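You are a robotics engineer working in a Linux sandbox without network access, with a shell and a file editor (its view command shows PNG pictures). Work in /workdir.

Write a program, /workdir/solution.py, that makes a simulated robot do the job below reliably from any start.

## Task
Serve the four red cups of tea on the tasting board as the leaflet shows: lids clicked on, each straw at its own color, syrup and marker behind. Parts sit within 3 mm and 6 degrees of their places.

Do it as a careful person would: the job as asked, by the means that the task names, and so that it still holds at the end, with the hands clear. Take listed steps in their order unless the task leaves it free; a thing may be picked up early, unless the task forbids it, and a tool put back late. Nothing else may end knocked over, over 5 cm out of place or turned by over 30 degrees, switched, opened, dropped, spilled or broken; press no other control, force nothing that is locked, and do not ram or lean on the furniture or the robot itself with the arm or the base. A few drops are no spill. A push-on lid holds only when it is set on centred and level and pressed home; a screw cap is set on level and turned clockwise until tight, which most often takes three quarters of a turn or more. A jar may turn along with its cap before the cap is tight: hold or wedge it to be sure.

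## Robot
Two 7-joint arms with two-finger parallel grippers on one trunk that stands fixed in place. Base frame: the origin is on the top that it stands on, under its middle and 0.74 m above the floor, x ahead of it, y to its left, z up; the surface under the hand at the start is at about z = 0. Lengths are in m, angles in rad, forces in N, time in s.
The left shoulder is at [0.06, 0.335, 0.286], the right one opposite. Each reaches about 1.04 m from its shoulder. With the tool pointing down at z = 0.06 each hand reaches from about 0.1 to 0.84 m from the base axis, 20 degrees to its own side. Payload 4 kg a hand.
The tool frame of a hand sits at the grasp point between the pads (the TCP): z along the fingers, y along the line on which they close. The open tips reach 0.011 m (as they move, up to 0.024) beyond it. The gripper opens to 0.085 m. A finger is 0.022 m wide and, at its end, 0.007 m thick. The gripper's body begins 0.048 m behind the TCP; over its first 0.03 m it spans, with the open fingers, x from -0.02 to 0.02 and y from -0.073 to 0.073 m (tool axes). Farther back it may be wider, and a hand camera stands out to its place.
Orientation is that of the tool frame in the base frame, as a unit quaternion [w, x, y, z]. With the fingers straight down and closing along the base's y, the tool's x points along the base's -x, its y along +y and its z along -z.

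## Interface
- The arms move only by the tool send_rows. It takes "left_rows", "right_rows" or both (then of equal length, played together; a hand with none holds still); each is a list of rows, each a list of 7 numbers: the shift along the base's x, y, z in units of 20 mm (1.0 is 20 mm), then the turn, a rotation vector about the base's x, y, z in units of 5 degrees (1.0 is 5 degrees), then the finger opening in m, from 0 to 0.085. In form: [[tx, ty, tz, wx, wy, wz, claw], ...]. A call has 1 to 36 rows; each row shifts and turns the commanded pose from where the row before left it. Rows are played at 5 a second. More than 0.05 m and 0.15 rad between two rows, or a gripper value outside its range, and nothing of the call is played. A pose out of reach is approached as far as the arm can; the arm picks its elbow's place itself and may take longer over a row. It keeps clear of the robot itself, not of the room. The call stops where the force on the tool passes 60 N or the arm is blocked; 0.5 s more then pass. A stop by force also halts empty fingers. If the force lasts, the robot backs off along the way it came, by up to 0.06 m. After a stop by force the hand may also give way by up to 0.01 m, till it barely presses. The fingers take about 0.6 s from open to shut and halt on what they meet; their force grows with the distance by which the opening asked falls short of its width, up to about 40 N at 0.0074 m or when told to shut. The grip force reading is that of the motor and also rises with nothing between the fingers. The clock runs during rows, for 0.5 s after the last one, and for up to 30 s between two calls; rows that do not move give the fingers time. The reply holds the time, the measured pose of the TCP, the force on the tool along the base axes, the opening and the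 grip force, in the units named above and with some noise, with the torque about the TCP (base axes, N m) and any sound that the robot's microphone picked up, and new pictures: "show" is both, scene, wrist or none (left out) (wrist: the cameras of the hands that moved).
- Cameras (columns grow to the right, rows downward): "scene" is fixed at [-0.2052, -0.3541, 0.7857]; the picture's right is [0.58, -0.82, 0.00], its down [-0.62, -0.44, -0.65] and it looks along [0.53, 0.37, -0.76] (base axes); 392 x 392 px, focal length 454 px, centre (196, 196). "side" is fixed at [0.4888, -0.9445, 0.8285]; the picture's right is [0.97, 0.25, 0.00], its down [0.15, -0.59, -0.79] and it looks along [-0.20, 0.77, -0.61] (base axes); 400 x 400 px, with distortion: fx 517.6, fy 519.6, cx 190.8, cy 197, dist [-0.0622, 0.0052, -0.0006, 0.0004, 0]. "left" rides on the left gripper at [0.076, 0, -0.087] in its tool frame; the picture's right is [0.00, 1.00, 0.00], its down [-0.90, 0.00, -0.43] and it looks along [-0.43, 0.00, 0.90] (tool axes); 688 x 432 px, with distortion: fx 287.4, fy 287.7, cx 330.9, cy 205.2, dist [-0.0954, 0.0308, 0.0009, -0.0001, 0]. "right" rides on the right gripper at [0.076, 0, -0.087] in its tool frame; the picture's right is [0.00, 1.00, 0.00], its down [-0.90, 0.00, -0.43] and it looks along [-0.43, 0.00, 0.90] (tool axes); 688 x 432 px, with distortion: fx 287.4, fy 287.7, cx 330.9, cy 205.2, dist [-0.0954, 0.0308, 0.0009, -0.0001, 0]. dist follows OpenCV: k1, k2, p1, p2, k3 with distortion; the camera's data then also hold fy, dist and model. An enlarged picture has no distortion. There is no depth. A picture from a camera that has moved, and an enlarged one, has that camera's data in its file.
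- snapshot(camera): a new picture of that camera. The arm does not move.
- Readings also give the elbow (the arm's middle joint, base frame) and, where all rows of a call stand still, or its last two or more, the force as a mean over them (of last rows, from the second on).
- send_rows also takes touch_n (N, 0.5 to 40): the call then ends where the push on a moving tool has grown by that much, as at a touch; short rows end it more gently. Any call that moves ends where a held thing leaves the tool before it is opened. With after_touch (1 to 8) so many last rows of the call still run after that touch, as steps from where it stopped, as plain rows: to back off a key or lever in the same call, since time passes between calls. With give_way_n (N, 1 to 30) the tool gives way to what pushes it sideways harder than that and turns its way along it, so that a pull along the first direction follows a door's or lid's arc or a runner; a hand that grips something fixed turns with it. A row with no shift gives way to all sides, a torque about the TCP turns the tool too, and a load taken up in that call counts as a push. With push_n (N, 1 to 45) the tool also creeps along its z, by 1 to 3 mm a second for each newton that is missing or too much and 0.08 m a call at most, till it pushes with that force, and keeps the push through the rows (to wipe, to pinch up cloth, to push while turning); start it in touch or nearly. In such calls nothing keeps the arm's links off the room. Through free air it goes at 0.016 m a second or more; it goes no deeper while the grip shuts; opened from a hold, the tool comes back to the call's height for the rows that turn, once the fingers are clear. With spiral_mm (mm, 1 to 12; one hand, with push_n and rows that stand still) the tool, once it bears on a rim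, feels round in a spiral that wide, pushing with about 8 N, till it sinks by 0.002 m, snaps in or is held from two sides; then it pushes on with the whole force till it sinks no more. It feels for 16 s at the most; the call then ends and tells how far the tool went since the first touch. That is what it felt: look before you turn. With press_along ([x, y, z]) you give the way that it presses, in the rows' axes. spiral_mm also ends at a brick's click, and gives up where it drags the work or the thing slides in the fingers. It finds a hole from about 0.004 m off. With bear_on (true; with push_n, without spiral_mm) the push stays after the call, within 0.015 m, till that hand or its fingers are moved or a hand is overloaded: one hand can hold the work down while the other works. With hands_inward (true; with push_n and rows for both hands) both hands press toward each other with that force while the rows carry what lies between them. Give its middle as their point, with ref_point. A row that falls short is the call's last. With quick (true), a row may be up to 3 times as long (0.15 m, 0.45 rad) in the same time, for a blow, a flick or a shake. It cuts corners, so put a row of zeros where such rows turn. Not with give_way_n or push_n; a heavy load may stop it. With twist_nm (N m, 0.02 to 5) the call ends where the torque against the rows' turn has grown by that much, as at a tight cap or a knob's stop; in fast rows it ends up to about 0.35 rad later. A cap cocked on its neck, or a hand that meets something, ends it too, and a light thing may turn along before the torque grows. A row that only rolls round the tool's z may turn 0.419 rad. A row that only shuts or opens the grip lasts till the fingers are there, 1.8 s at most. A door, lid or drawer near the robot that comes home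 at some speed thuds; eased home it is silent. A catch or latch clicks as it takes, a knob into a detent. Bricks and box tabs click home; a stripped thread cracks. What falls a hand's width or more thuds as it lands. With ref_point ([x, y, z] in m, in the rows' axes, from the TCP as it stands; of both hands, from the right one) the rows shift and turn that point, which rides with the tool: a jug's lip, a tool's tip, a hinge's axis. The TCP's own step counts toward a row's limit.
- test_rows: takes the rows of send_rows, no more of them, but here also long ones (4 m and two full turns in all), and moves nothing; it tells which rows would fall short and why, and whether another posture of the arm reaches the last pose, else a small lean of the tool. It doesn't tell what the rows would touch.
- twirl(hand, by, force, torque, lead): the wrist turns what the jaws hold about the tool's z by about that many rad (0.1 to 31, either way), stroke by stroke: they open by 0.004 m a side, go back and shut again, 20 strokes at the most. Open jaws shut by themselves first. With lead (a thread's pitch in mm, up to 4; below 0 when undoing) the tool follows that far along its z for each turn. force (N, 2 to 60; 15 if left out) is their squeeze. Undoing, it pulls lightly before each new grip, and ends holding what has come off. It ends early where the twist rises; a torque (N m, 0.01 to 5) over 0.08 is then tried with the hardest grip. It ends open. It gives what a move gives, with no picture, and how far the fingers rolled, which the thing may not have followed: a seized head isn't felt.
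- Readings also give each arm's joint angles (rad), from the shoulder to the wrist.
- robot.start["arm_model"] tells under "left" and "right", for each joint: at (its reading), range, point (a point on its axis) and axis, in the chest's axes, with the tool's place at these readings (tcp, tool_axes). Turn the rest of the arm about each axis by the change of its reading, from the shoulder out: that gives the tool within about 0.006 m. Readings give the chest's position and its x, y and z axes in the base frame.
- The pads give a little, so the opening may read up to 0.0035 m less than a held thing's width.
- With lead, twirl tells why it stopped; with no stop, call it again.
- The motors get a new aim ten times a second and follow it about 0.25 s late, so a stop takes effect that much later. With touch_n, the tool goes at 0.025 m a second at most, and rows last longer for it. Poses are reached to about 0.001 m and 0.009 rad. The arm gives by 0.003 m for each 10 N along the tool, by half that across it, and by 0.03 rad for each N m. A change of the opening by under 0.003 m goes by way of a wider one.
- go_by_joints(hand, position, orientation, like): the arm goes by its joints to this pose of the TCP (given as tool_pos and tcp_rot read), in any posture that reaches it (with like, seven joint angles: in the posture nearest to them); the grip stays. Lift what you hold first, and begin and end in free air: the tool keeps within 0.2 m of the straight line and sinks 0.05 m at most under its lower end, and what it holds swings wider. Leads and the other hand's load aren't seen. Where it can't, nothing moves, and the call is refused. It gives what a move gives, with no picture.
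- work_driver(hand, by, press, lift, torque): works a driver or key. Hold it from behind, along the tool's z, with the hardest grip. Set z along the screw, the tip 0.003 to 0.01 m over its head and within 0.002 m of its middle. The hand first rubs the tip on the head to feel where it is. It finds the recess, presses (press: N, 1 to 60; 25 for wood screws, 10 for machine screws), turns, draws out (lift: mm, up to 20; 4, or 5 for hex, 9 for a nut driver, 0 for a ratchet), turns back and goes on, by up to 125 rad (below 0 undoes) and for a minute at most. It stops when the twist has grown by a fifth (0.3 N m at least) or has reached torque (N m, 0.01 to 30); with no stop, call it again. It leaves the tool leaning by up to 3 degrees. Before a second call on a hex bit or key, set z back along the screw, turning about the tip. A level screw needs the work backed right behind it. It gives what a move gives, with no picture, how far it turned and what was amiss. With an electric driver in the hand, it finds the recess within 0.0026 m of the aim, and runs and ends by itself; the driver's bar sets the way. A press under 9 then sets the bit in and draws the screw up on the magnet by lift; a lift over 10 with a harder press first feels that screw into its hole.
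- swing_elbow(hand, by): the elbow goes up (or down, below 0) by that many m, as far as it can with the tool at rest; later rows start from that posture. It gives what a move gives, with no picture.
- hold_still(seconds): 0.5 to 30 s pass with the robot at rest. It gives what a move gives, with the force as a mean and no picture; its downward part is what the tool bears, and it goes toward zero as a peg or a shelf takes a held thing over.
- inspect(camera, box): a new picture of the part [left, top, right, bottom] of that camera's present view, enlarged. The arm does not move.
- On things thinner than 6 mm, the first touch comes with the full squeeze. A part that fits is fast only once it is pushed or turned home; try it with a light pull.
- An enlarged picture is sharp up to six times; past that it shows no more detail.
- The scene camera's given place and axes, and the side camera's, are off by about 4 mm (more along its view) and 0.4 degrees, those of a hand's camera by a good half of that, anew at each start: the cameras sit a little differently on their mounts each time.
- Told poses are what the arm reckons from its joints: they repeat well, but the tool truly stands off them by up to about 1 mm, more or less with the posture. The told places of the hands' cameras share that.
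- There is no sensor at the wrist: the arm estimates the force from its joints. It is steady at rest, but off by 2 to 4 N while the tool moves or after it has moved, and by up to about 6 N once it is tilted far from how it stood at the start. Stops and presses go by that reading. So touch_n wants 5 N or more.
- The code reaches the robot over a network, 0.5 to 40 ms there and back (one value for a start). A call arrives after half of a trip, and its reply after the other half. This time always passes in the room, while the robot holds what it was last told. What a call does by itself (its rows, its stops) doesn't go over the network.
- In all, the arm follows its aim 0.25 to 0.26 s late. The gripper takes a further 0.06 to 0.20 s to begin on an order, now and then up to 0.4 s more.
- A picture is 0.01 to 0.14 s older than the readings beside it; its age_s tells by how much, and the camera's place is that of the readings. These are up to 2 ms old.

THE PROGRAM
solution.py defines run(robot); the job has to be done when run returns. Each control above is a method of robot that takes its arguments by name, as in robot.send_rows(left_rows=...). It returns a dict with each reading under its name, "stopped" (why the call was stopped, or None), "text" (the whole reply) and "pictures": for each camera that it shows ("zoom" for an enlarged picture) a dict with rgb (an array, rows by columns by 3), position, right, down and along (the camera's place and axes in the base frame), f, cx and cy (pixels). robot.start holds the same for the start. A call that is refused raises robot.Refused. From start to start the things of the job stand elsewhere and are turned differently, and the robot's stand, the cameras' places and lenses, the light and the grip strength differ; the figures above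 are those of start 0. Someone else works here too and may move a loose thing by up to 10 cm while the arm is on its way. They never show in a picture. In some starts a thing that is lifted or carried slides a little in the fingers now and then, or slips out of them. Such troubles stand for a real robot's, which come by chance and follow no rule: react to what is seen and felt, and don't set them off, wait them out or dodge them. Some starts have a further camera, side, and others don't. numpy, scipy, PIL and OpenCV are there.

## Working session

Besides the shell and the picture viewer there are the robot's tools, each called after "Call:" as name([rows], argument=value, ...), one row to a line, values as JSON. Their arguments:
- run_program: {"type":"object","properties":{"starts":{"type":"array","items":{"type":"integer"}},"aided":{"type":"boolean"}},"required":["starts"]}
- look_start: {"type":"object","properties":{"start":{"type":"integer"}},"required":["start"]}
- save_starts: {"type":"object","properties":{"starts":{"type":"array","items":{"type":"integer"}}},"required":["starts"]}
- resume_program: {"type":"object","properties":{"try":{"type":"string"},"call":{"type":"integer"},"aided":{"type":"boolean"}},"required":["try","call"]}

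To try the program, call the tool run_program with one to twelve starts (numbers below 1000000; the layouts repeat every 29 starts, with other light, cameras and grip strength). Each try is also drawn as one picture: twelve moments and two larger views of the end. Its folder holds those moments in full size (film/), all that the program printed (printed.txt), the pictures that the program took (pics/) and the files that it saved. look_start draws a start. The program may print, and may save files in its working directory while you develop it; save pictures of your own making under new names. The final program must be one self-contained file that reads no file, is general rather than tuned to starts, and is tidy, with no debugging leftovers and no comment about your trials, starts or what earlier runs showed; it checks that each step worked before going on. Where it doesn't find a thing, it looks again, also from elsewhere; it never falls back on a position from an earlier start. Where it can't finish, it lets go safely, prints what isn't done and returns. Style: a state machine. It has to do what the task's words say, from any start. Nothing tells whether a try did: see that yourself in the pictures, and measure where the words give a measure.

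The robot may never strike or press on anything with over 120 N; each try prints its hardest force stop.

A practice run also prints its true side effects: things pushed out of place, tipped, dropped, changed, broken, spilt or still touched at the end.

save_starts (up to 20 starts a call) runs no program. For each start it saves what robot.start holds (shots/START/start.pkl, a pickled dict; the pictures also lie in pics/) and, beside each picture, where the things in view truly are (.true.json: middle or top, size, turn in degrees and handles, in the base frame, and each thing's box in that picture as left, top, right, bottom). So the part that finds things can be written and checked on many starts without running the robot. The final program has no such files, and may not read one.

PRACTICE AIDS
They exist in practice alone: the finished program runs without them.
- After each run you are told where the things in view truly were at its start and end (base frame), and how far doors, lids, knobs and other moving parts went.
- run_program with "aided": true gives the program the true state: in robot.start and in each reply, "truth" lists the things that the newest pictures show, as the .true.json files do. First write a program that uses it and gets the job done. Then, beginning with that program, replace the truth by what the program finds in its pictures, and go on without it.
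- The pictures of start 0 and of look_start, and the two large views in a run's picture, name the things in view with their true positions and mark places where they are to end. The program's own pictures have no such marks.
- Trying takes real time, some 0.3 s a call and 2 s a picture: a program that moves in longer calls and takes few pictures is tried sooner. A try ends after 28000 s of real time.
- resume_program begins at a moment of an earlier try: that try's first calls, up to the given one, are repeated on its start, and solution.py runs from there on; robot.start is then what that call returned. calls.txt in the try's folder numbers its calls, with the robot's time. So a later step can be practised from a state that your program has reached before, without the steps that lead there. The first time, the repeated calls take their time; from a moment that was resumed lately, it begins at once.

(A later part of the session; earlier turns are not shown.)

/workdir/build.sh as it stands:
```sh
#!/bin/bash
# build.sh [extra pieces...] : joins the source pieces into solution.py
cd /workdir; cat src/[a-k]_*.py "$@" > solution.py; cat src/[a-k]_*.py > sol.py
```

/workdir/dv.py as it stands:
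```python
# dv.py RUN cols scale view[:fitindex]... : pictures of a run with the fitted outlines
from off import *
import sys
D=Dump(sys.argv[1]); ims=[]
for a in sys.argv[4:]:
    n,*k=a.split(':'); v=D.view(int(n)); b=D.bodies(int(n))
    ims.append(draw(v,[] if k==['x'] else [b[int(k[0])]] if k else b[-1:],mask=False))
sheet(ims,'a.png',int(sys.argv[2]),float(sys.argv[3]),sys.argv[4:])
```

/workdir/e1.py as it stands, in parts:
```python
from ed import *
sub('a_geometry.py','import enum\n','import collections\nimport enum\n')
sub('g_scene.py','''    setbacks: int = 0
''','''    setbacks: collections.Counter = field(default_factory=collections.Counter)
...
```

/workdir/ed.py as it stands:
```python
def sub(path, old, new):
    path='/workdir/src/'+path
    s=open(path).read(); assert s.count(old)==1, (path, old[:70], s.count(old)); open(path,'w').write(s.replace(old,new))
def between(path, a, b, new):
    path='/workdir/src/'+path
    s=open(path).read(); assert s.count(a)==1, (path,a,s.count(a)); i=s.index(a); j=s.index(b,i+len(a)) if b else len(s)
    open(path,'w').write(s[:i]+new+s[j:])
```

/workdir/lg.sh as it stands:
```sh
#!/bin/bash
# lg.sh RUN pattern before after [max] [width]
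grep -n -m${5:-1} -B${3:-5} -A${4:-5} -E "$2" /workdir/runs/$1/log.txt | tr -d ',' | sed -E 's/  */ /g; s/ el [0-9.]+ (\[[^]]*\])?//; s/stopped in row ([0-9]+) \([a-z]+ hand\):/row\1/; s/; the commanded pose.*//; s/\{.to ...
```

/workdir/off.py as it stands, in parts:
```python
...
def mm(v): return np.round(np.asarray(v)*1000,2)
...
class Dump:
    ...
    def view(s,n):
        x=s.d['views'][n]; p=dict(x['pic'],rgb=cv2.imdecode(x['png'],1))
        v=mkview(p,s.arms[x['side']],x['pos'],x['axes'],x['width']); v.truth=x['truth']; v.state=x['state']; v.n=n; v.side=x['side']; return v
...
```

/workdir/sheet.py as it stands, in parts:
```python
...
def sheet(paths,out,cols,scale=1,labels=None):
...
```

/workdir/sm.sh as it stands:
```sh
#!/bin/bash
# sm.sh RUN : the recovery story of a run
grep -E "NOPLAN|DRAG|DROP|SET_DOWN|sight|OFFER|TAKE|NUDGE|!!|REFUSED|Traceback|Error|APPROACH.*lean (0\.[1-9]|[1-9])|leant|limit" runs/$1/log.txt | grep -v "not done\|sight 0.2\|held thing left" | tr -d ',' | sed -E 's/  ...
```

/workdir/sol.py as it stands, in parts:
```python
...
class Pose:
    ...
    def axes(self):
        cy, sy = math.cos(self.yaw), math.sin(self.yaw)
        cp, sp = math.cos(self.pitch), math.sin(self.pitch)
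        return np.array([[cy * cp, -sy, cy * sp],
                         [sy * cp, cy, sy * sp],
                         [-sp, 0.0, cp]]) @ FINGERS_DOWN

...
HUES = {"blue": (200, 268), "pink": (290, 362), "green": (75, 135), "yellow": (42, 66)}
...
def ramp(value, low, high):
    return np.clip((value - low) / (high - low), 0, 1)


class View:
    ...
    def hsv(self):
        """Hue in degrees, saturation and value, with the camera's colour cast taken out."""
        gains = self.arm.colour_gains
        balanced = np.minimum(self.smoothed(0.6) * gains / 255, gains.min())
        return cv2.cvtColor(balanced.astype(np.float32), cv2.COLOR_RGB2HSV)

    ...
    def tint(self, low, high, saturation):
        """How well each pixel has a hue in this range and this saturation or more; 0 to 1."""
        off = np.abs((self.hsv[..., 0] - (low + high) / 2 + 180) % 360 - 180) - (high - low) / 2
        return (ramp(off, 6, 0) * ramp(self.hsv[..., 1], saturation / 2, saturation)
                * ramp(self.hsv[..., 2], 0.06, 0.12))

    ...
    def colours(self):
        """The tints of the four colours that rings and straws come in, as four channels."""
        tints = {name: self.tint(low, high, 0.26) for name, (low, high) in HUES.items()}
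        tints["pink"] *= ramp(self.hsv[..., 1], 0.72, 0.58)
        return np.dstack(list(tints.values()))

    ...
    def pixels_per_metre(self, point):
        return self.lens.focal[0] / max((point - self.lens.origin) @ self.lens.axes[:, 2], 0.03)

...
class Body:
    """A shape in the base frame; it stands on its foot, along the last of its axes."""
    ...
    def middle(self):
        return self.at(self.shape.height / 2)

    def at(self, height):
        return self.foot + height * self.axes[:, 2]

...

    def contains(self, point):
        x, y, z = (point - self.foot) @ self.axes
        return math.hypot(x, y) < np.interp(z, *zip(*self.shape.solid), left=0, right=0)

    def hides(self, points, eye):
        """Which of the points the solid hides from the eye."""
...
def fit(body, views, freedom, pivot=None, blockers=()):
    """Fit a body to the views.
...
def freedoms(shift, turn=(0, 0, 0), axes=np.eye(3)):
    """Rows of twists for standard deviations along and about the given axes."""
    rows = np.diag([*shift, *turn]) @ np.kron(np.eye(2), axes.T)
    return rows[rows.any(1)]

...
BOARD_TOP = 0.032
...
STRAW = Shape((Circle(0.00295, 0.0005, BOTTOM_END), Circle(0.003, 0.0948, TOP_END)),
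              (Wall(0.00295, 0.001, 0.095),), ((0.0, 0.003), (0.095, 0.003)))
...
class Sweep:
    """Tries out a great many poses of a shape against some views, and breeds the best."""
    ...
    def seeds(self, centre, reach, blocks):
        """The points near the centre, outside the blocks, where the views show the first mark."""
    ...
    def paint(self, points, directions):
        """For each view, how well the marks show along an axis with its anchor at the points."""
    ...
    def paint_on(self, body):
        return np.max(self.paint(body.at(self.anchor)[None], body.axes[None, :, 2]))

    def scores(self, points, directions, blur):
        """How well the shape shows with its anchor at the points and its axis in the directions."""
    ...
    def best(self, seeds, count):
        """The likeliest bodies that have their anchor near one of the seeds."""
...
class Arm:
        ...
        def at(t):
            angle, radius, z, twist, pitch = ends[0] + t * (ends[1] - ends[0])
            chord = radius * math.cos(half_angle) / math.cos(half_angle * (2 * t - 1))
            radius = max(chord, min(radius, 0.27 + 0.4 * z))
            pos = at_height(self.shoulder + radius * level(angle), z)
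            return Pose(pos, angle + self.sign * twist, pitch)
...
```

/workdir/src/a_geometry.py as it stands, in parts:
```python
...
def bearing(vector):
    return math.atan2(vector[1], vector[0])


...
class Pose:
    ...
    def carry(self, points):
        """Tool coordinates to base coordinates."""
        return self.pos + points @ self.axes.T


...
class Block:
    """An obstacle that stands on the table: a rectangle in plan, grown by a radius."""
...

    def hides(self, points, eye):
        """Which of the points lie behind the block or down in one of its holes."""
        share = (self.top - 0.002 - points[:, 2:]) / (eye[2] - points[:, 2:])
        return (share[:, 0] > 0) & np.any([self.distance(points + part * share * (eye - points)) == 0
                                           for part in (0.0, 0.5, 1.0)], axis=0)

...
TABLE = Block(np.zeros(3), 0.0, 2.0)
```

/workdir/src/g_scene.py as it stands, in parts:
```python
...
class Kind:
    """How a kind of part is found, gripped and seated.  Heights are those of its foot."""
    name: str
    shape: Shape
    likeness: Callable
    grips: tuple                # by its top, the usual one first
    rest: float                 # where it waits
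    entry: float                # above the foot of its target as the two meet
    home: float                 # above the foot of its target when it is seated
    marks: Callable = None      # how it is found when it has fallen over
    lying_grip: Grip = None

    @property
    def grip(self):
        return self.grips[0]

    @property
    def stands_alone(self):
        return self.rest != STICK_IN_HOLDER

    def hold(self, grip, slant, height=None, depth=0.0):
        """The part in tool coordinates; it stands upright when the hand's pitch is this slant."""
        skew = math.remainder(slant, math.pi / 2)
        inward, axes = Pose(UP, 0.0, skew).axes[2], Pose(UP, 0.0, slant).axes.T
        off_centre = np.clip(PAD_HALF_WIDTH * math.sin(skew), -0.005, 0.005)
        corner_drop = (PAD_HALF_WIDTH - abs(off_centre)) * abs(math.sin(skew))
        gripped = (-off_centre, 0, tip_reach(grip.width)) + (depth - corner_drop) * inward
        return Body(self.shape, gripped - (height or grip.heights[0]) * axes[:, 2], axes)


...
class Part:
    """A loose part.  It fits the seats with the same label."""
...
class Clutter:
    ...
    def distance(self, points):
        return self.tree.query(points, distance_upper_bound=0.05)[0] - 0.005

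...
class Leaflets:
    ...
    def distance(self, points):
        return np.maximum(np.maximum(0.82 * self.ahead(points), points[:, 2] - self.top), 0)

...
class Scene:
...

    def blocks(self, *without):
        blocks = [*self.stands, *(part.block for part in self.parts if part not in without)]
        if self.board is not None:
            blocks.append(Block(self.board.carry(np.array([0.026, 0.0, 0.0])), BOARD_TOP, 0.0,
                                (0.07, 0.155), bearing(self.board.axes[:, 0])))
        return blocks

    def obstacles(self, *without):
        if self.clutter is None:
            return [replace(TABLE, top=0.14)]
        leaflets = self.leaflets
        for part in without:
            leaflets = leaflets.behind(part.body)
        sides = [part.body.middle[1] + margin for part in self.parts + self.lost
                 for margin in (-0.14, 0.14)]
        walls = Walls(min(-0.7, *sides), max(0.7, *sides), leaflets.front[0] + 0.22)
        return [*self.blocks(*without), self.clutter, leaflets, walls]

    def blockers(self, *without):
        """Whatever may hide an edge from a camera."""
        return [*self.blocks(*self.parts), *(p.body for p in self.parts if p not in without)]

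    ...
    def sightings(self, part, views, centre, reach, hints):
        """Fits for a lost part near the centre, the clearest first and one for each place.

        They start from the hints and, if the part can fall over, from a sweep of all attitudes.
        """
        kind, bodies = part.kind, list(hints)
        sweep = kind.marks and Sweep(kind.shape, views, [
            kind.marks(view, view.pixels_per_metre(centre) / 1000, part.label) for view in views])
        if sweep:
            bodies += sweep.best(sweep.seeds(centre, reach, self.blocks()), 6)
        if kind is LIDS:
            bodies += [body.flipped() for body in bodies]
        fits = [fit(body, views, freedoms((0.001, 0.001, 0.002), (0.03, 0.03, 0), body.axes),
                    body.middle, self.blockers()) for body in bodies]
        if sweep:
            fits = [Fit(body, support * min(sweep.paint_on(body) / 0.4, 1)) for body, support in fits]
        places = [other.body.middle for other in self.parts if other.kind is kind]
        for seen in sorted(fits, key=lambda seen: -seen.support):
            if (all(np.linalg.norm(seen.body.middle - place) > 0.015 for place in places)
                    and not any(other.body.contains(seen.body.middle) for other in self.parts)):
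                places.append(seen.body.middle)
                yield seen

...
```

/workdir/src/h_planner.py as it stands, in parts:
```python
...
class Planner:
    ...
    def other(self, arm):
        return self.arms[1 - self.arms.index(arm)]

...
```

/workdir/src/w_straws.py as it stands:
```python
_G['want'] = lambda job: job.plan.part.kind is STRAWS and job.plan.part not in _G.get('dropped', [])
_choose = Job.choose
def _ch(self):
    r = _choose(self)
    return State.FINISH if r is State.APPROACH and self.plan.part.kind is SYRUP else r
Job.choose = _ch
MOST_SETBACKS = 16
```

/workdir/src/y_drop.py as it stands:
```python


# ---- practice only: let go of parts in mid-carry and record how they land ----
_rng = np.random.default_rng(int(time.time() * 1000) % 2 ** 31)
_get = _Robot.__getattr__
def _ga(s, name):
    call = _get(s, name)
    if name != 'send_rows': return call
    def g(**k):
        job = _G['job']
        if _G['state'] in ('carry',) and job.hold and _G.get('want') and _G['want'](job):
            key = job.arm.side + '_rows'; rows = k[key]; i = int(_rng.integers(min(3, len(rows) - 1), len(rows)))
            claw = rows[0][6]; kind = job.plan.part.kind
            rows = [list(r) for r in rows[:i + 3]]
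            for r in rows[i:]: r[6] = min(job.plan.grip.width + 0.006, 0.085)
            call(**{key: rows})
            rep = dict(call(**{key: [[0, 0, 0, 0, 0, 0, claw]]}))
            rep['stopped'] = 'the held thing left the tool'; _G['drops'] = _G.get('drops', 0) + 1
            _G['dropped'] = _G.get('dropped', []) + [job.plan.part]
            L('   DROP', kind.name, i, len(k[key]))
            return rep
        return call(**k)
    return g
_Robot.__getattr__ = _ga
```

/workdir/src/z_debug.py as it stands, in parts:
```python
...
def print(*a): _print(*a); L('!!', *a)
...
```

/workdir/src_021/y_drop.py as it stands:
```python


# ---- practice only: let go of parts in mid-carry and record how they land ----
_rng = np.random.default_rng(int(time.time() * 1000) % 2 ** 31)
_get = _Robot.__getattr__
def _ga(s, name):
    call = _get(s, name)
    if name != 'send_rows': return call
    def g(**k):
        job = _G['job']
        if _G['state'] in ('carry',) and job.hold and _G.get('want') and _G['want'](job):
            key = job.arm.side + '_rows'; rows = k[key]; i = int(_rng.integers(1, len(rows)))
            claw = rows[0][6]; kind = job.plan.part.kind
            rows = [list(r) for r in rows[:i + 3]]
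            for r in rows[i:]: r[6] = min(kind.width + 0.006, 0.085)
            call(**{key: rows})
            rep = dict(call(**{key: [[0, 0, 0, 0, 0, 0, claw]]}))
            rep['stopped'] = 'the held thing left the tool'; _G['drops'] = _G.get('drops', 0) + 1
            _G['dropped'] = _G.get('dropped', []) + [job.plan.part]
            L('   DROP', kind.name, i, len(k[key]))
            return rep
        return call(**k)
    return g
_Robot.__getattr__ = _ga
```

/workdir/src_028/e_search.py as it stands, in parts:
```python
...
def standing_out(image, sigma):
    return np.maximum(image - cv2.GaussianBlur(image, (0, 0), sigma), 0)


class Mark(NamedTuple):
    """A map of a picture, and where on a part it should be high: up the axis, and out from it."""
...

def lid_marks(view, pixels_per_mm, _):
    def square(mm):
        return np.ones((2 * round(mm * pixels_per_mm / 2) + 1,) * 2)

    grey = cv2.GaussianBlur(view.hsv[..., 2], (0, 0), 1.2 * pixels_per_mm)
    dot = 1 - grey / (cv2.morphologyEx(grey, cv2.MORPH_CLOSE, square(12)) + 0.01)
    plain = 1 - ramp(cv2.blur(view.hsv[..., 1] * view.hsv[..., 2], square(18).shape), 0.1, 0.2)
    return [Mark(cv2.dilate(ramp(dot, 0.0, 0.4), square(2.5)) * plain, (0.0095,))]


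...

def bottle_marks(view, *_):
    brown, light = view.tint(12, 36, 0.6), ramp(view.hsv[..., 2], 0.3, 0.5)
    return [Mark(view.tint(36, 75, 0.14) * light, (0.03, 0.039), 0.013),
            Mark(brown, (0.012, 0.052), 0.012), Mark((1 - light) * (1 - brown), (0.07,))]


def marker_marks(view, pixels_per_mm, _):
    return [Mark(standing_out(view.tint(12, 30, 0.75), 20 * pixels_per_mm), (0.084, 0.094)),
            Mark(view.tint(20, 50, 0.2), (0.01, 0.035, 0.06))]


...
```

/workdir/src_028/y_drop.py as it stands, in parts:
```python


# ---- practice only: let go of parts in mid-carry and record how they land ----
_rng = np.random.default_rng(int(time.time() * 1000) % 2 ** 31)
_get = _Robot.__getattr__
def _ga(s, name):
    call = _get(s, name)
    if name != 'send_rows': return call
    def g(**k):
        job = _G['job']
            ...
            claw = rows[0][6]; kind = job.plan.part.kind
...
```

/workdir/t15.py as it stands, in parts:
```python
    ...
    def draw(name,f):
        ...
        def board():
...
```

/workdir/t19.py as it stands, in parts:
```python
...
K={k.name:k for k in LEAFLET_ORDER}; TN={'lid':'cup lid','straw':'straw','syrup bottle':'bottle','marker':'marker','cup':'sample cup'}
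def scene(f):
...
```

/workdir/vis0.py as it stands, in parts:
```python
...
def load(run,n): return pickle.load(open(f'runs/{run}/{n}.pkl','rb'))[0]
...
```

```bash
cd /workdir && ./build.sh && cat > t20.py <<'E'
from t19 import *
D=Dump('033_start7')
for i in (0,1):
    f=D.d['finds'][i]; sc=scene(f); kind=K[f['kind']]; views=[D.view(n) for n in f['views']]
    part=Part(kind,Body(kind.shape,f['centre']),f['label'])
    sw=Sweep(kind.shape,views,[kind.marks(v,v.pixels_per_metre(f['centre'])/1000,f['label']) for v in views])
    bs=sw.best(sw.seeds(f['centre'],f['reach'],sc.blocks()),6)
    b=bs[0]; bs.append(Body(STRAW,b.foot+np.array([0.3065,-0.056,0.035])-b.middle,b.axes))
    for b in bs:
        s=fit(b,views,freedoms((0.001,0.001,0.002),(0.03,0.03,0),b.axes),b.middle,sc.blockers())
        print(i,mm(b.middle),round(math.degrees(b.lean)),[sw.scores(b.at(sw.anchor)[None],b.axes[None,:,2],bl).round(2) for bl in (0.002,0.0004)],np.round(sw.paint(b.at(sw.anchor)[None],b.axes[None,:,2]),2).ravel(),'->',mm(s.body.middle),round(s.support,2))
E
python3 t20.py
```

```text
0 [307.14 -56.58  36.08] 90 [array([0.98]), array([1.])] [1. 1. 1. 1.] -> [306.69 -56.19  35.67] 0.72
0 [307.29 -56.71  35.58] 88 [array([0.97]), array([0.97])] [1. 1. 1. 1.] -> [306.73 -55.87  35.6 ] 0.73
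0 [307.58 -56.86  29.94] 96 [array([0.91]), array([0.89])] [1.  1.  1.  0.7] -> [306.87 -56.03  34.57] 0.74
0 [310.24 -56.18  31.81] 91 [array([0.83]), array([0.85])] [1.   1.   0.97 0.47] -> [309.57 -55.68  29.81] 0.77
0 [310.03 -56.73  32.04] 88 [array([0.86]), array([0.85])] [1.   1.   1.   0.67] -> [309.5  -55.75  29.85] 0.59
0 [308.7  -55.84  29.8 ] 81 [array([0.89]), array([0.84])] [1.   1.   0.8  0.54] -> [306.91 -55.64  34.5 ] 0.73
0 [306.5 -56.   35. ] 90 [array([0.96]), array([0.97])] [1. 1. 1. 1.] -> [306.68 -56.16  35.64] 0.72
1 [309.9  -58.18  32.67] 91 [array([0.84]), array([0.82])] [0.64 1.   1.   0.92] -> [309.64 -56.38  30.3 ] 0.55
1 [309.95 -54.99  32.99] 91 [array([0.81]), array([0.81])] [0.6  1.   1.   0.96] -> [309.56 -57.44  31.28] 0.56
1 [310.28 -53.74  33.22] 91 [array([0.82]), array([0.79])] [0.69 0.87 0.99 1.  ] -> [309.65 -56.63  31.3 ] 0.54
1 [310.03 -57.68  32.4 ] 90 [array([0.8]), array([0.78])] [0.65 0.95 0.98 0.48] -> [309.54 -57.4   30.28] 0.59
1 [308.28 -57.09  29.36] 94 [array([0.84]), array([0.78])] [0.38 0.96 0.97 0.93] -> [309.42 -53.65  29.22] 0.56
1 [308.   -48.58  28.36] 89 [array([0.77]), array([0.76])] [0.88 0.89 0.86 0.92] -> [308.   -48.58  28.36] 0.0
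1 [306.5 -56.   35. ] 91 [array([0.58]), array([0.54])] [0.   0.01 0.   0.  ] -> [307.13 -56.17  33.76] 0.81
```

```bash
cd /workdir && cp t19.pkl t19_old.pkl && cat > e2.py <<'E'
from ed import *
sub('a_geometry.py','''    def hides(self, points, eye):
        """Which of the points lie behind the block''','''    def contains(self, point):
        return self.distance(point[None])[0] == 0

    def hides(self, points, eye):
        """Which of the points lie behind the block''')
between('g_scene.py','    def blocks(self, *without):','    def obstacles(','''    @property
    def board_block(self):
        return Block(self.board.carry(np.array([0.026, 0.0, 0.0])), BOARD_TOP, 0.0, (0.07, 0.155),
                     bearing(self.board.axes[:, 0]))

    def blocks(self, *without):
        return [*self.stands, *(part.block for part in self.parts if part not in without),
                *([self.board_block] if self.board else [])]

''')
sub('g_scene.py','''        for seen in sorted(fits, key=lambda seen: -seen.support):
            if (all(np.linalg.norm(seen.body.middle - place) > 0.015 for place in places)
                    and not any(other.body.contains(seen.body.middle) for other in self.parts)):
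''','''        solids = [TABLE, self.board_block, *(other.body for other in self.parts)]
        for seen in sorted(fits, key=lambda seen: -seen.support):
            if (all(np.linalg.norm(seen.body.middle - place) > 0.015 for place in places)
                    and not any(solid.contains(seen.body.middle) for solid in solids)):
''')
between('e_search.py','def lid_marks(','def bottle_marks','''def square(side):
    return np.ones((2 * round(side / 2) + 1,) * 2)


def lid_marks(view, mm, _):
    """The dark hole in a pale disc; mm is the size of a millimetre in the picture."""
    grey = cv2.GaussianBlur(view.hsv[..., 2], (0, 0), 1.2 * mm)
    dot = 1 - grey / (cv2.morphologyEx(grey, cv2.MORPH_CLOSE, square(12 * mm)) + 0.01)
    plain = 1 - ramp(cv2.blur(view.hsv[..., 1] * view.hsv[..., 2], square(18 * mm).shape), 0.1, 0.2)
    return [Mark(cv2.dilate(ramp(dot, 0.0, 0.4), square(2.5 * mm)) * plain, (0.0095,))]


def straw_marks(view, mm, colour):
    """A streak of the colour, widened over the glare along its middle."""
    streak = standing_out(view.colours[..., list(HUES).index(colour)], 7 * mm)
    return [Mark(cv2.dilate(ramp(streak, 0.0, 0.4), square(2.5 * mm)),
                 tuple(np.linspace(0.004, 0.091, 9)))]


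''')
sub('e_search.py','''def marker_marks(view, pixels_per_mm, _):
    return [Mark(standing_out(view.tint(12, 30, 0.75), 20 * pixels_per_mm), (0.084, 0.094)),''','''def marker_marks(view, mm, _):
    return [Mark(standing_out(view.tint(12, 30, 0.75), 20 * mm), (0.084, 0.094)),''')
E
python3 e2.py && ./build.sh && timeout 570 python3 t19.py 16 straw | sed 's/np.float64//g' | cut -c1-150; python3 - <<'E'
import pickle
R=[r for r in pickle.load(open('/workdir/t19_old.pkl','rb')) if r[2]=='straw']
print('old bad',[(r[0],r[1]) for r in R if not r[4] or r[4][0][1]>(2.5 if r[3]<0.1 else 4) or r[4][0][0]<0.5])
E
```

```text
032_start1 44 straw 0.2 [(0.56, (15.0), 4, 175)]
032_start1 58 straw 0.2 [(0.57, (12.3), 4, 175), (0.55, (4.0), 4, 177)]
032_start3 1 straw 0.05 [(0.81, (3.1), 0, 0)]
033_start7 10 straw 0.2 [(0.39, (20.2), 90, 136), (0.27, (58.0), 90, 151)]
033_start7 11 straw 0.05 [(0.66, (115.5), 90, 159), (0.0, (113.3), 90, 160)]
033_start7 12 straw 0.2 [(0.3, (311.8), 90, 46), (0.27, (317.7), 90, 131)]
033_start7 13 straw 0.05 [(0.24, (315.6), 90, 54), (0.05, (316.6), 90, 47)]
033_start7 14 straw 0.2 [(0.19, (84.3), 90, 31)]
033_start7 15 straw 0.2 [(0.39, (89.7), 90, 148), (0.06, (345.0), 90, 146)]
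033_start7 16 straw 0.05 [(0.31, (158.1), 90, 18), (0.24, (70.5), 90, 170), (0.11, (63.3), 90, 140)]
033_start7 17 straw 0.05 [(0.3, (90.4), 90, 157), (0.07, (89.7), 90, 151)]
033_start7 18 straw 0.2 []
033_start7 19 straw 0.05 [(0.26, (73.2), 90, 157), (-0.1, (108.2), 90, 167)]
033_start7 20 straw 0.05 [(0.37, (72.2), 90, 18), (0.15, (61.5), 90, 36)]
033_start7 21 straw 0.05 [(0.28, (64.1), 90, 10), (0.15, (69.2), 90, 160), (0.13, (61.7), 90, 37)]
033_start7 22 straw 0.2 [(0.54, (64.4), 90, 25), (0.41, (83.0), 90, 154)]
033_start7 23 straw 0.05 [(0.43, (102.7), 90, 10), (0.03, (65.5), 90, 24)]
033_start8 5 straw 0.05 [(0.46, (4.6), 90, 84)]
154
old bad [('032_start3', 1), ('033_start6', 12), ('033_start7', 0), ('033_start7', 1), ('033_start7', 10), ('033_start7', 11), ('033_start7', 12), ('033_start7', 13), ('033_start7', 14), ('033_start7', 15), ('033_start7', 16), ('033_start7', 17), ('033_start7', 18), ('033_start7', 19), ('033_start7', 20), ('033_start7', 21), ('033_start7', 22), ('033_start7', 23)]
```

```bash
cd /workdir && cat > t20.py <<'E'
from t19 import *
D=Dump(sys.argv[1])
for i in map(int,sys.argv[2:]):
    f=D.d['finds'][i]; sc=scene(f); kind=K[f['kind']]; views=[D.view(n) for n in f['views']]
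    part=Part(kind,Body(kind.shape,f['centre']),f['label'])
    sw=Sweep(kind.shape,views,[kind.marks(v,v.pixels_per_metre(f['centre'])/1000,f['label']) for v in views])
    bs=[Body(kind.shape,*h) for h in f['hints']]+sw.best(sw.seeds(f['centre'],f['reach'],sc.blocks()),6)
    print({(tuple(mm(t['centre']).tolist()),t['tilt']) for v in views for t in v.truth if TN[f['kind']] in t['name']})
    ss=[]
    for b in bs:
        s=fit(b,views,freedoms((0.001,0.001,0.002),(0.03,0.03,0),b.axes),b.middle,sc.blockers()); ss.append(s)
        print(i,mm(b.middle),round(math.degrees(b.lean)),[sw.scores(b.at(sw.anchor)[None],b.axes[None,:,2],bl).round(2) for bl in (0.002,0.0004)],np.round(sw.paint(b.at(sw.anchor)[None],b.axes[None,:,2]),2).ravel(),'->',mm(s.body.middle),round(s.support,2),round(sw.paint_on(s.body),2))
    sheet([draw(v,[max(ss,key=lambda s:s.support).body],mask=False) for v in views],'a.png',2,0.8,[str(n) for n in f['views']])
E
python3 t20.py 033_start8 5
```

```text
{((201.0, 46.0, 71.0), 0), ((213.0, -104.0, 71.0), 2), ((276.0, 245.0, 3.0), 90), ((395.0, -216.0, 55.0), 0)}
5 [275.94 245.66   3.11] 101 [array([0.93]), array([0.74])] [1.   1.   0.67 1.  ] -> [275.77 245.83   3.22] 0.36 1.0
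5 [277.28 248.7    0.44] 89 [array([1.01]), array([0.91])] [1. 1. 1. 1.] -> [277.87 248.66  -0.  ] 0.53 1.0
5 [276.74 248.56   3.91] 86 [array([0.98]), array([0.88])] [1. 1. 1. 1.] -> [276.58 249.05   5.17] 0.46 1.0
5 [274.71 250.06   0.58] 92 [array([0.97]), array([0.87])] [1. 1. 1. 1.] -> [277.82 248.69  -0.29] 0.54 1.0
5 [273.89 246.43  -0.33] 105 [array([0.96]), array([0.85])] [1.   1.   0.97 1.  ] -> [274.16 246.32  -0.91] 0.49 1.0
5 [271.26 247.55   3.05] 107 [array([0.97]), array([0.84])] [1.   1.   0.89 1.  ] -> [271.24 247.63   3.18] 0.45 1.0
5 [275.48 245.72   2.31] 75 [array([0.95]), array([0.83])] [1. 1. 1. 1.] -> [275.36 245.71   2.61] 0.45 1.0
```

View /workdir/a.png

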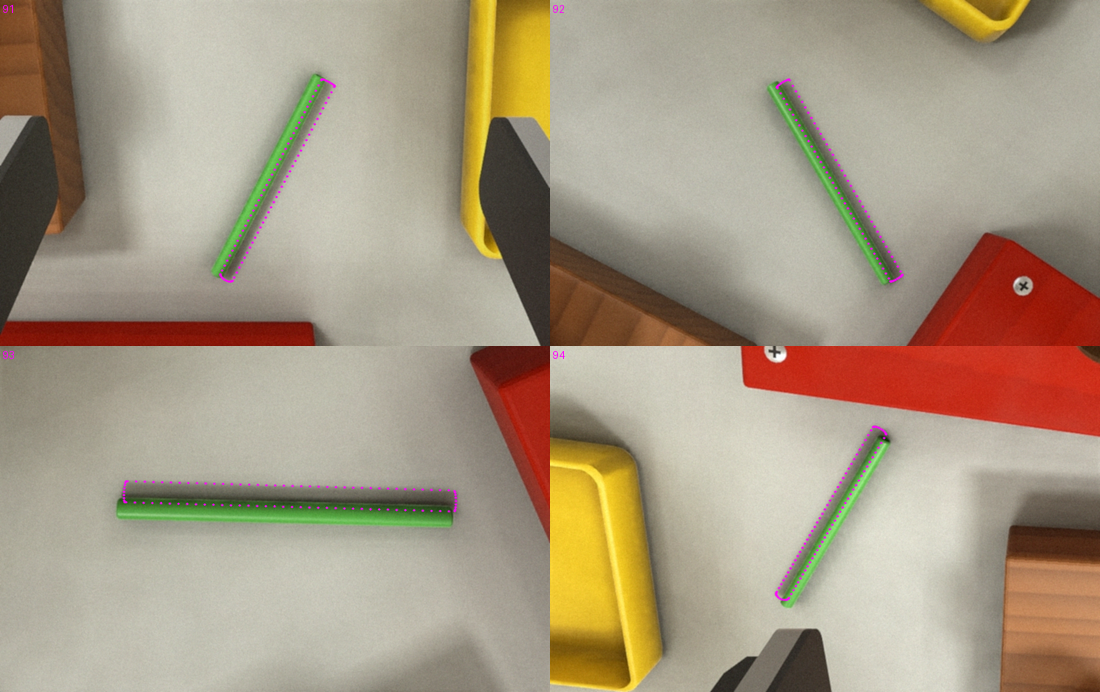

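```bash
cd /workdir && cat > e2.py <<'E'
from ed import *
between('e_search.py','def straw_marks(','def bottle_marks','''def straw_marks(view, mm, colour):
    """A streak of the colour, and the glare on it."""
    streak = ramp(standing_out(view.colours[..., list(HUES).index(colour)], 7 * mm), 0.0, 0.4)
    glare = ramp(view.rgb.max(2), 240, 252) * cv2.dilate(streak, square(5 * mm))
    return [Mark(np.maximum(streak, glare), tuple(np.linspace(0.004, 0.091, 9)))]


''')
E
python3 e2.py && ./build.sh && timeout 570 python3 t19.py 16 straw | sed 's/np.float64//g' | cut -c1-150
```

```text
032_start1 50 straw 0.2 [(0.59, (13.7), 4, 176)]
032_start1 66 straw 0.2 [(0.56, (12.8), 4, 176)]
032_start3 1 straw 0.05 [(0.82, (2.9), 0, 0)]
033_start6 12 straw 0.2 [(0.72, (7.1), 0, 1), (0.59, (9.3), 0, 179), (0.5, (28.9), 0, 180)]
033_start7 10 straw 0.2 [(0.3, (24.6), 90, 55)]
033_start7 11 straw 0.05 [(0.74, (114.4), 90, 158), (0.45, (116.7), 90, 158)]
033_start7 12 straw 0.2 [(0.26, (317.1), 90, 132)]
033_start7 13 straw 0.05 [(0.22, (323.1), 90, 153), (0.22, (332.5), 90, 126), (0.05, (329.2), 90, 135)]
033_start7 14 straw 0.2 [(0.19, (84.7), 90, 31)]
033_start7 15 straw 0.2 [(0.41, (91.3), 90, 150), (0.12, (345.3), 90, 33)]
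033_start7 16 straw 0.05 [(0.25, (70.1), 90, 10), (0.21, (125.8), 90, 156), (0.19, (65.1), 90, 43)]
033_start7 17 straw 0.05 [(0.25, (87.2), 90, 16), (0.06, (89.7), 90, 151)]
033_start7 18 straw 0.2 [(0.56, (108.0), 90, 12)]
033_start7 19 straw 0.05 [(0.27, (71.9), 90, 23), (-0.05, (108.2), 90, 167)]
033_start7 20 straw 0.05 [(0.41, (66.7), 90, 161), (0.21, (60.1), 90, 36), (0.16, (68.4), 90, 161)]
033_start7 21 straw 0.05 [(0.33, (74.2), 90, 163), (0.23, (63.6), 90, 11), (0.15, (60.3), 90, 144)]
033_start7 22 straw 0.2 [(0.36, (67.2), 90, 151), (0.34, (104.3), 90, 155), (0.26, (93.8), 90, 24)]
033_start7 23 straw 0.05 [(0.42, (96.0), 90, 14), (0.03, (65.5), 90, 24)]
154
```

```bash
cd /workdir && ./build.sh src/z_debug.py src/y_drop.py src/w_straws.py
```

```text
(no output)
```

Call:
run_program(starts=[6,10,11])

```text
start 6: the program ran to its end; ended at 979 s after 601 calls; force stops 0; side effects: none; picture: runs/034_start6/film.png
truly, at the start (base frame, m): tasting board middle [0.201, -0.1, 0.016], turned -90.0 degrees; sample cup middle [0.335, 0.118, 0.049], turned -90.0 degrees; reusable straw middle [0.345, -0.28, 0.055], turned -90.0 degrees; sample cup middle [0.335, 0.043, 0.049], turned -90.0 degrees; reusable straw middle [0.345, -0.208, 0.055], turned -90.0 degrees; sample cup middle [0.335, -0.032, 0.049], turned -90.0 degrees; reusable straw middle [0.345, -0.316, 0.055], turned -90.0 degrees; sample cup middle [0.335, -0.107, 0.049], turned -90.0 degrees; reusable straw middle [0.345, -0.244, 0.055], turned -90.0 degrees; syrup bottle middle [0.482, -0.41, 0.038], turned -90.0 degrees; order marker middle [0.345, -0.352, 0.057], turned -90.0 degrees; cup lid middle [-0.004, -0.214, 0.007], turned -118.0 degrees; cup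 lid middle [0.122, 0.139, 0.007], turned -83.0 degrees; cup lid middle [0.269, -0.331, 0.007], turned -101.0 degrees; cup lid middle [0.2, 0.115, 0.007], turned -85.0 degrees; leaflet middle [0.512, -0.078, 0.133], turned -88.0 degrees
truly, at the end (base frame, m): tasting board middle [0.201, -0.1, 0.016], turned -90.0 degrees; sample cup middle [0.177, 0.014, 0.043], turned -30.0 degrees; reusable straw middle [0.288, -0.006, 0.003], turned 0.0 degrees; sample cup middle [0.177, -0.062, 0.043], turned -156.0 degrees; reusable straw middle [0.178, -0.062, 0.071], turned 135.0 degrees; sample cup middle [0.176, -0.137, 0.043], turned -94.0 degrees; reusable straw middle [0.176, -0.137, 0.071], turned 57.0 degrees; sample cup middle [0.175, -0.213, 0.043], turned 15.0 degrees; reusable straw middle [0.175, -0.212, 0.071], turned -86.0 degrees; syrup bottle middle [0.482, -0.41, 0.038], turned -90.0 degrees; order marker middle [0.345, -0.352, 0.057], turned -90.0 degrees; cup lid middle [0.176, -0.137, 0.068], turned 2.0 degrees; cup lid middle [0.177, -0.062, 0.068], turned -85.0 degrees; cup lid middle [0.175, -0.213, 0.068], turned -175.0 degrees; cup lid middle [0.177, 0.014, 0.068], turned -145.0 degrees; thumb knob middle [0.185, 0.481, 0.123], turned -90.0 degrees
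carry: the left arm stopped: the held thing left the tool
grasp: the fingers closed to 0.0 m on the straw
carry: the right arm stopped: the held thing left the tool
approach: the left arm stopped: out of reach
carry: the right arm stopped: the held thing left the tool
carry: the left arm stopped: the held thing left the tool
not done: the syrup bottle
not done: the marker
not done: the green straw
searches 6
calls 601 views 126 clock 978.5 cpu 135 setbacks 6

start 10: the program ran to its end; ended at 1321 s after 812 calls; force stops 0; side effects: none; picture: runs/034_start10/film.png
truly, at the start (base frame, m): tasting board middle [0.22, -0.058, 0.016], turned -88.0 degrees; sample cup middle [0.385, 0.167, 0.049], turned -96.0 degrees; reusable straw middle [0.395, -0.23, 0.055], turned -90.0 degrees; sample cup middle [0.385, 0.093, 0.049], turned -90.0 degrees; reusable straw middle [0.395, -0.158, 0.055], turned -90.0 degrees; sample cup middle [0.385, 0.018, 0.049], turned -90.0 degrees; reusable straw middle [0.395, -0.266, 0.055], turned -90.0 degrees; sample cup middle [0.385, -0.057, 0.049], turned -90.0 degrees; reusable straw middle [0.395, -0.194, 0.055], turned -90.0 degrees; syrup bottle middle [0.337, -0.141, 0.038], turned -101.0 degrees; order marker middle [0.395, -0.302, 0.057], turned -90.0 degrees; cup lid middle [0.188, -0.266, 0.007], turned -70.0 degrees; cup lid middle [0.183, 0.191, 0.007], turned -57.0 degrees; cup lid middle [0.277, -0.299, 0.007], turned -120.0 degrees; cup lid middle [0.268, 0.166, 0.007], turned 6.0 degrees; leaflet middle [0.558, -0.057, 0.133], turned -92.0 degrees
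truly, at the end (base frame, m): tasting board middle [0.22, -0.058, 0.016], turned -88.0 degrees; sample cup middle [0.193, 0.06, 0.046], turned -37.0 degrees; reusable straw middle [0.28, -0.291, 0.048], turned 45.0 degrees; sample cup middle [0.194, -0.02, 0.043], turned -92.0 degrees; reusable straw middle [0.195, -0.019, 0.071], turned -135.0 degrees; sample cup middle [0.195, -0.096, 0.043], turned -90.0 degrees; reusable straw middle [0.195, -0.095, 0.071], turned -150.0 degrees; sample cup middle [0.2, -0.171, 0.043], turned -150.0 degrees; reusable straw middle [0.2, -0.171, 0.071], turned 164.0 degrees; syrup bottle middle [0.337, -0.141, 0.038], turned -101.0 degrees; order marker middle [0.395, -0.302, 0.057], turned -90.0 degrees; cup lid middle [0.2, -0.171, 0.068], turned -115.0 degrees; cup lid middle [0.194, -0.02, 0.068], turned -147.0 degrees; cup lid middle [0.195, -0.096, 0.068], turned -120.0 degrees; cup lid middle [0.2, 0.078, 0.063], turned -86.0 degrees; thumb knob middle [0.235, 0.531, 0.123], turned -90.0 degrees
carry: the right arm stopped: the held thing left the tool
carry: the right arm stopped: the held thing left the tool
aim: the place for the green straw was not where it had been
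aim: the place for the green straw was not where it had been
aim: the place for the green straw was not where it had been
aim: the place for the green straw was not where it had been
aim: the place for the green straw was not where it had been
aim: the place for the green straw was not where it had been
aim: the place for the green straw was not where it had been
aim: the place for the green straw was not where it had been
aim: the place for the green straw was not where it had been
aim: the place for the green straw was not where it had been
aim: the place for the green straw was not where it had been
aim: the place for the green straw was not where it had been
carry: the left arm stopped: the held thing left the tool
carry: the right arm stopped: the held thing left the tool
not done: the syrup bottle
not done: the marker
not done: the green straw
searches 7
calls 812 views 178 clock 1321.5 cpu 162 setbacks 16

start 11: the program ran to its end; ended at 820 s after 516 calls; force stops 0; side effects: none; picture: runs/034_start11/film.png
truly, at the start (base frame, m): tasting board middle [0.241, -0.082, 0.016], turned -93.0 degrees; sample cup middle [0.434, 0.119, 0.049], turned -88.0 degrees; reusable straw middle [0.445, -0.28, 0.055], turned -90.0 degrees; sample cup middle [0.435, 0.043, 0.049], turned -90.0 degrees; reusable straw middle [0.445, -0.208, 0.055], turned -90.0 degrees; sample cup middle [0.435, -0.032, 0.049], turned -90.0 degrees; reusable straw middle [0.445, -0.316, 0.055], turned -90.0 degrees; sample cup middle [0.435, -0.107, 0.049], turned -90.0 degrees; reusable straw middle [0.445, -0.244, 0.055], turned -90.0 degrees; syrup bottle middle [0.378, -0.385, 0.038], turned -128.0 degrees; order marker middle [0.445, -0.352, 0.057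], turned -90.0 degrees; cup lid middle [0.186, -0.329, 0.007], turned -91.0 degrees; cup lid middle [0.096, 0.11, 0.007], turned -7.0 degrees; cup lid middle [0.271, -0.33, 0.007], turned -75.0 degrees; cup lid middle [0.246, 0.163, 0.007], turned -54.0 degrees; leaflet middle [0.593, -0.134, 0.133], turned -90.0 degrees
truly, at the end (base frame, m): tasting board middle [0.241, -0.082, 0.016], turned -93.0 degrees; sample cup middle [0.221, 0.034, 0.043], turned -12.0 degrees; reusable straw middle [0.221, 0.034, 0.071], turned -123.0 degrees; sample cup middle [0.218, -0.043, 0.043], turned -154.0 degrees; reusable straw middle [0.375, -0.071, 0.003], turned -164.0 degrees; sample cup middle [0.215, -0.119, 0.043], turned -106.0 degrees; reusable straw middle [0.37, -0.122, 0.003], turned -153.0 degrees; sample cup middle [0.211, -0.194, 0.043], turned -27.0 degrees; reusable straw middle [0.337, -0.132, 0.003], turned -151.0 degrees; syrup bottle middle [0.378, -0.385, 0.038], turned -128.0 degrees; order marker middle [0.445, -0.352, 0.057], turned -90.0 degrees; cup lid middle [0.211, -0.194, 0.068], turned -73.0 degrees; cup lid middle [0.218, -0.043, 0.068], turned 98.0 degrees; cup lid middle [0.215, -0.119, 0.068], turned -146.0 degrees; cup lid middle [0.221, 0.034, 0.068], turned -99.0 degrees; bearing bridge middle [0.285, 0.425, 0.112], turned -90.0 degrees
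carry: the left arm stopped: the held thing left the tool
carry: the right arm stopped: the held thing left the tool
carry: the right arm stopped: the held thing left the tool
carry: the right arm stopped: the held thing left the tool
offer: the left arm stopped: stopped in row 1 (left hand): the held thing left the tool; the commanded pose is now the measured one
not done: the syrup bottle
not done: the marker
not done: the yellow straw
not done: the blue straw
not done: the pink straw
searches 5
calls 516 views 106 clock 820.3 cpu 123 setbacks 5
```

```bash
cd /workdir && for s in 6 10 11; do ./sm.sh 034_start$s 150 | awk '!(/NOPLAN|aim: the place/ && seen[$2 $3 $4 $5]++)'; echo; done
```

```text
 372.0 DROP straw 8 27
 404.5 sight 0.05 straw [55 56 57 58] 0.72 [288.5 -174.5 2.2] lean 89 
 404.5 APPROACH the yellow straw left cost 12.5 yaw 1.91 slant -1.56 h 0.023 [304.2 -219.3 1.7] lean 1.56
 422.5 !! grasp: the fingers closed to 0.0 m on the straw
 457.6 sight 0.05 straw [65 66 67 68] 0.75 [292.5 -173.8 2.3] lean 91 
 457.6 APPROACH the yellow straw left cost 18.5 yaw 1.91 slant -1.56 h 0.03 [308.3 -218.6 1.6] lean 1.56
 476.1 OFFER
 488.6 TAKE
 574.3 DROP straw 21 31
 621.5 sight 0.05 straw [82 83 84 85] 0.57 [288.0 -5.7 4.9] lean 85 
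 621.5 NOPLAN straw [288.0 -5.7 4.9] lean 85
 655.4 !! approach: the left arm stopped: out of reach
 710.2 sight 0.05 straw [90 91 92 93] 0.8 [345.5 -242.5 53.1] lean 0 
 735.5 DROP straw 11 27
 783.7 sight 0.05 straw [100 101 102 103] 0.84 [330.0 -234.7 73.8] lean 180 
 856.1 DROP straw 17 27
 889.8 sight 0.05 straw [115 116 117 118] 0.64 [314.1 -175.8 2.4] lean 89 
 889.8 APPROACH the blue straw left cost 13.9 yaw 3.53 slant 1.81 h 0.031 [270.1 -193.6 1.6] lean 1.56
 908.8 OFFER
 919.9 TAKE
 943.1 #582 REFUSED go_by_joints it found no way there; nothing moved

 353.1 DROP straw 25 27
 386.9 sight 0.05 straw [55 56 57 58] 0.84 [216.7 18.3 34.6] lean 90 
 398.8 APPROACH the yellow straw left cost 9.7 yaw -0.45 slant -1.12 h 0.084 [174.0 39.1 34.5] lean 1.57
 413.6 OFFER
 425.4 TAKE
 499.6 DROP straw 3 34
 536.9 sight 0.05 straw [72 73 74 75] 0.68 [324.1 -259.7 2.3] lean 90 
 556.2 APPROACH the green straw left cost 6.9 yaw 2.27 slant 1.82 h 0.046 [293.5 -223.4 2.3] lean 1.57
 576.3 OFFER
 585.6 TAKE
 624.1 !! aim: the place for the green straw was not where it had been
 647.6 SET_DOWN
 700.3 sight 0.05 straw [96 97 98 99] 0.92 [280.9 -290.6 47.0] lean 0 
 776.7 SET_DOWN
 829.4 sight 0.05 straw [118 119 120 121] 0.91 [280.5 -291.4 46.0] lean 0 
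 890.2 SET_DOWN
 943.4 sight 0.05 straw [140 141 142 143] 0.89 [279.9 -290.8 45.6] lean 0 
 980.0 DROP straw 7 12
1022.4 sight 0.05 straw [150 151 152 153] 0.8 [327.7 -180.3 20.1] lean 67 
1044.0 APPROACH the pink straw right cost 8.0 yaw 0.01 slant 1.18 h 0.084 [371.5 -179.9 1.8] lean 1.18
1057.8 OFFER
1076.7 TAKE
1171.2 DROP straw 13 30
1207.1 sight 0.05 straw [167 168 169 170] 0.72 [322.8 -160.5 2.7] lean 90 
1217.8 APPROACH the blue straw left cost 10.0 yaw 2.23 slant -1.57 h 0.016 [351.9 -198.1 2.7] lean 1.57
1240.7 OFFER
1253.0 TAKE

 371.4 DROP straw 17 27
 402.9 sight 0.05 straw [55 56 57 58] 0.78 [374.9 -70.9 2.9] lean 90 
 402.9 NOPLAN straw [374.9 -70.9 2.9] lean 90
 433.7 DROP straw 8 32
 470.5 sight 0.05 straw [65 66 67 68] 0.79 [372.3 -179.2 2.0] lean 90 
 487.7 APPROACH the green straw left cost 9.4 yaw 2.29 slant -1.57 h 0.016 [403.7 -214.9 1.9] lean 1.57
 507.5 OFFER
 519.1 TAKE
 605.4 DROP straw 17 27
 643.0 sight 0.05 straw [82 83 84 85] 0.78 [369.1 -122.4 2.4] lean 90 
 643.0 NOPLAN straw [369.1 -122.4 2.4] lean 90
 673.0 DROP straw 26 33
 709.0 sight 0.05 straw [92 93 94 95] 0.71 [387.9 -259.8 2.4] lean 89 
 728.8 APPROACH the pink straw left cost 7.8 yaw 0.83 slant -1.56 h 0.016 [355.9 -294.9 2.0] lean 1.56
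 750.2 OFFER
 794.9 sight 0.05 straw [102 103 104 105] 0.7 [336.6 -131.3 3.0] lean 90 
 794.9 NOPLAN straw [336.6 -131.3 3.0] lean 90
```

```bash
cd /workdir && ./lg.sh 034_start10 " 585.6 TAKE" 0 22 1 170; python3 dv.py 034_start10 4 0.56 61 62 63 64 65 66 80:x 81:x
```

```text
440: 585.6 TAKE
441- 587.4 #387 r 1r [229.4 -603.0 360.2] F [0.6 0.6 0.0] w 0.0182 0.1
442- 594.4 #388 go_by_joints [359.6 -136.8 465.2] el [0.051 -0.3461 0.706] [0.65 -0.05 0.79 1.77 -0.86 1.57 0.22] 
443- 597.1 #389 r 11r [359.4 -98.4 433.3] F [1.8 0.9 0.3] w 0.0182 0.0 T 
444- 597.1 fit straw [78] 0.66 [360.2 17.9 344.9] d [-0.1 1.4 0.1] lean [-0.1 -44.6] 
445- 598.2 #391 r 2r [360.4 -94.4 437.0] F [0.7 0.3 0.7] w 0.0182 0.0
446- 599.1 #392 r 2r [360.2 -94.5 436.0] F [1.2 0.9 0.7] w 0.0182 0.0
447- 601.9 #393 r 11r [360.5 -56.6 403.4] F [2.4 1.3 1.2] w 0.0182 0.0 T 
448- 601.9 fit straw [79] 0.77 [360.1 17.0 345.4] d [-0.1 -0.8 0.6] lean [-0.1 -44.6] 
449- 602.9 #395 r 2r [360.0 -57.3 404.9] F [1.4 0.0 -0.2] w 0.0182 0.0
450- 604.1 #396 r 1r [360.0 -57.2 405.0] F [1.5 0.6 1.4] w 0.0056 37.2
451- 605.2 #397 l 1r [359.5 -0.3 389.7] F [-1.0 -1.9 -0.2] w 0.0119 0.1
452- 607.1 #398 l 7r [359.8 71.5 445.1] F [-0.8 -2.4 -1.7] w 0.0119 0.0
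453- 610.5 #399 go_by_joints [231.3 604.9 360.2] el [0.0611 0.3429 0.706] [-1.07 0.03 -0.04 1.66 -0.0 1.45 2.37] 
454- 617.7 #400 go_by_joints [359.9 0.1 390.3] el [0.1561 -0.237 0.6852] [0.81 0.32 -0.03 1.2 0.01 1.62 2.33] 
455- 617.7 CARRY
456- 620.7 #402 r 11r [245.4 53.6 194.7] F [1.1 0.9 -1.0] w 0.0056 37.0 
457- 620.7 AIM
458- 620.7 fit straw [80] 0.84 [245.4 53.0 99.3] d [-0.2 -1.0 -0.2] lean [-0.1 -0.1] 
459- 620.7 fit straw [80] 0.85 [246.0 53.0 97.7] d [0.4 -1.0 -1.8] lean [0.5 -0.1] 
460- 620.7 fit lid [81] 0.21 [187.0 53.2 61.5] d [-3.7 -0.3 -0.5] lean [0.4 -0.4] 
461- 624.1 #406 r 12r [240.5 -59.2 344.7] F [0.2 1.3 -1.3] w 0.0056 37.1 
462- 624.1 fit board [82] 0.85 [193.6 -59.6 31.8] d [-0.4 -0.3 -0.2] lean [0.0 0.0] 
```

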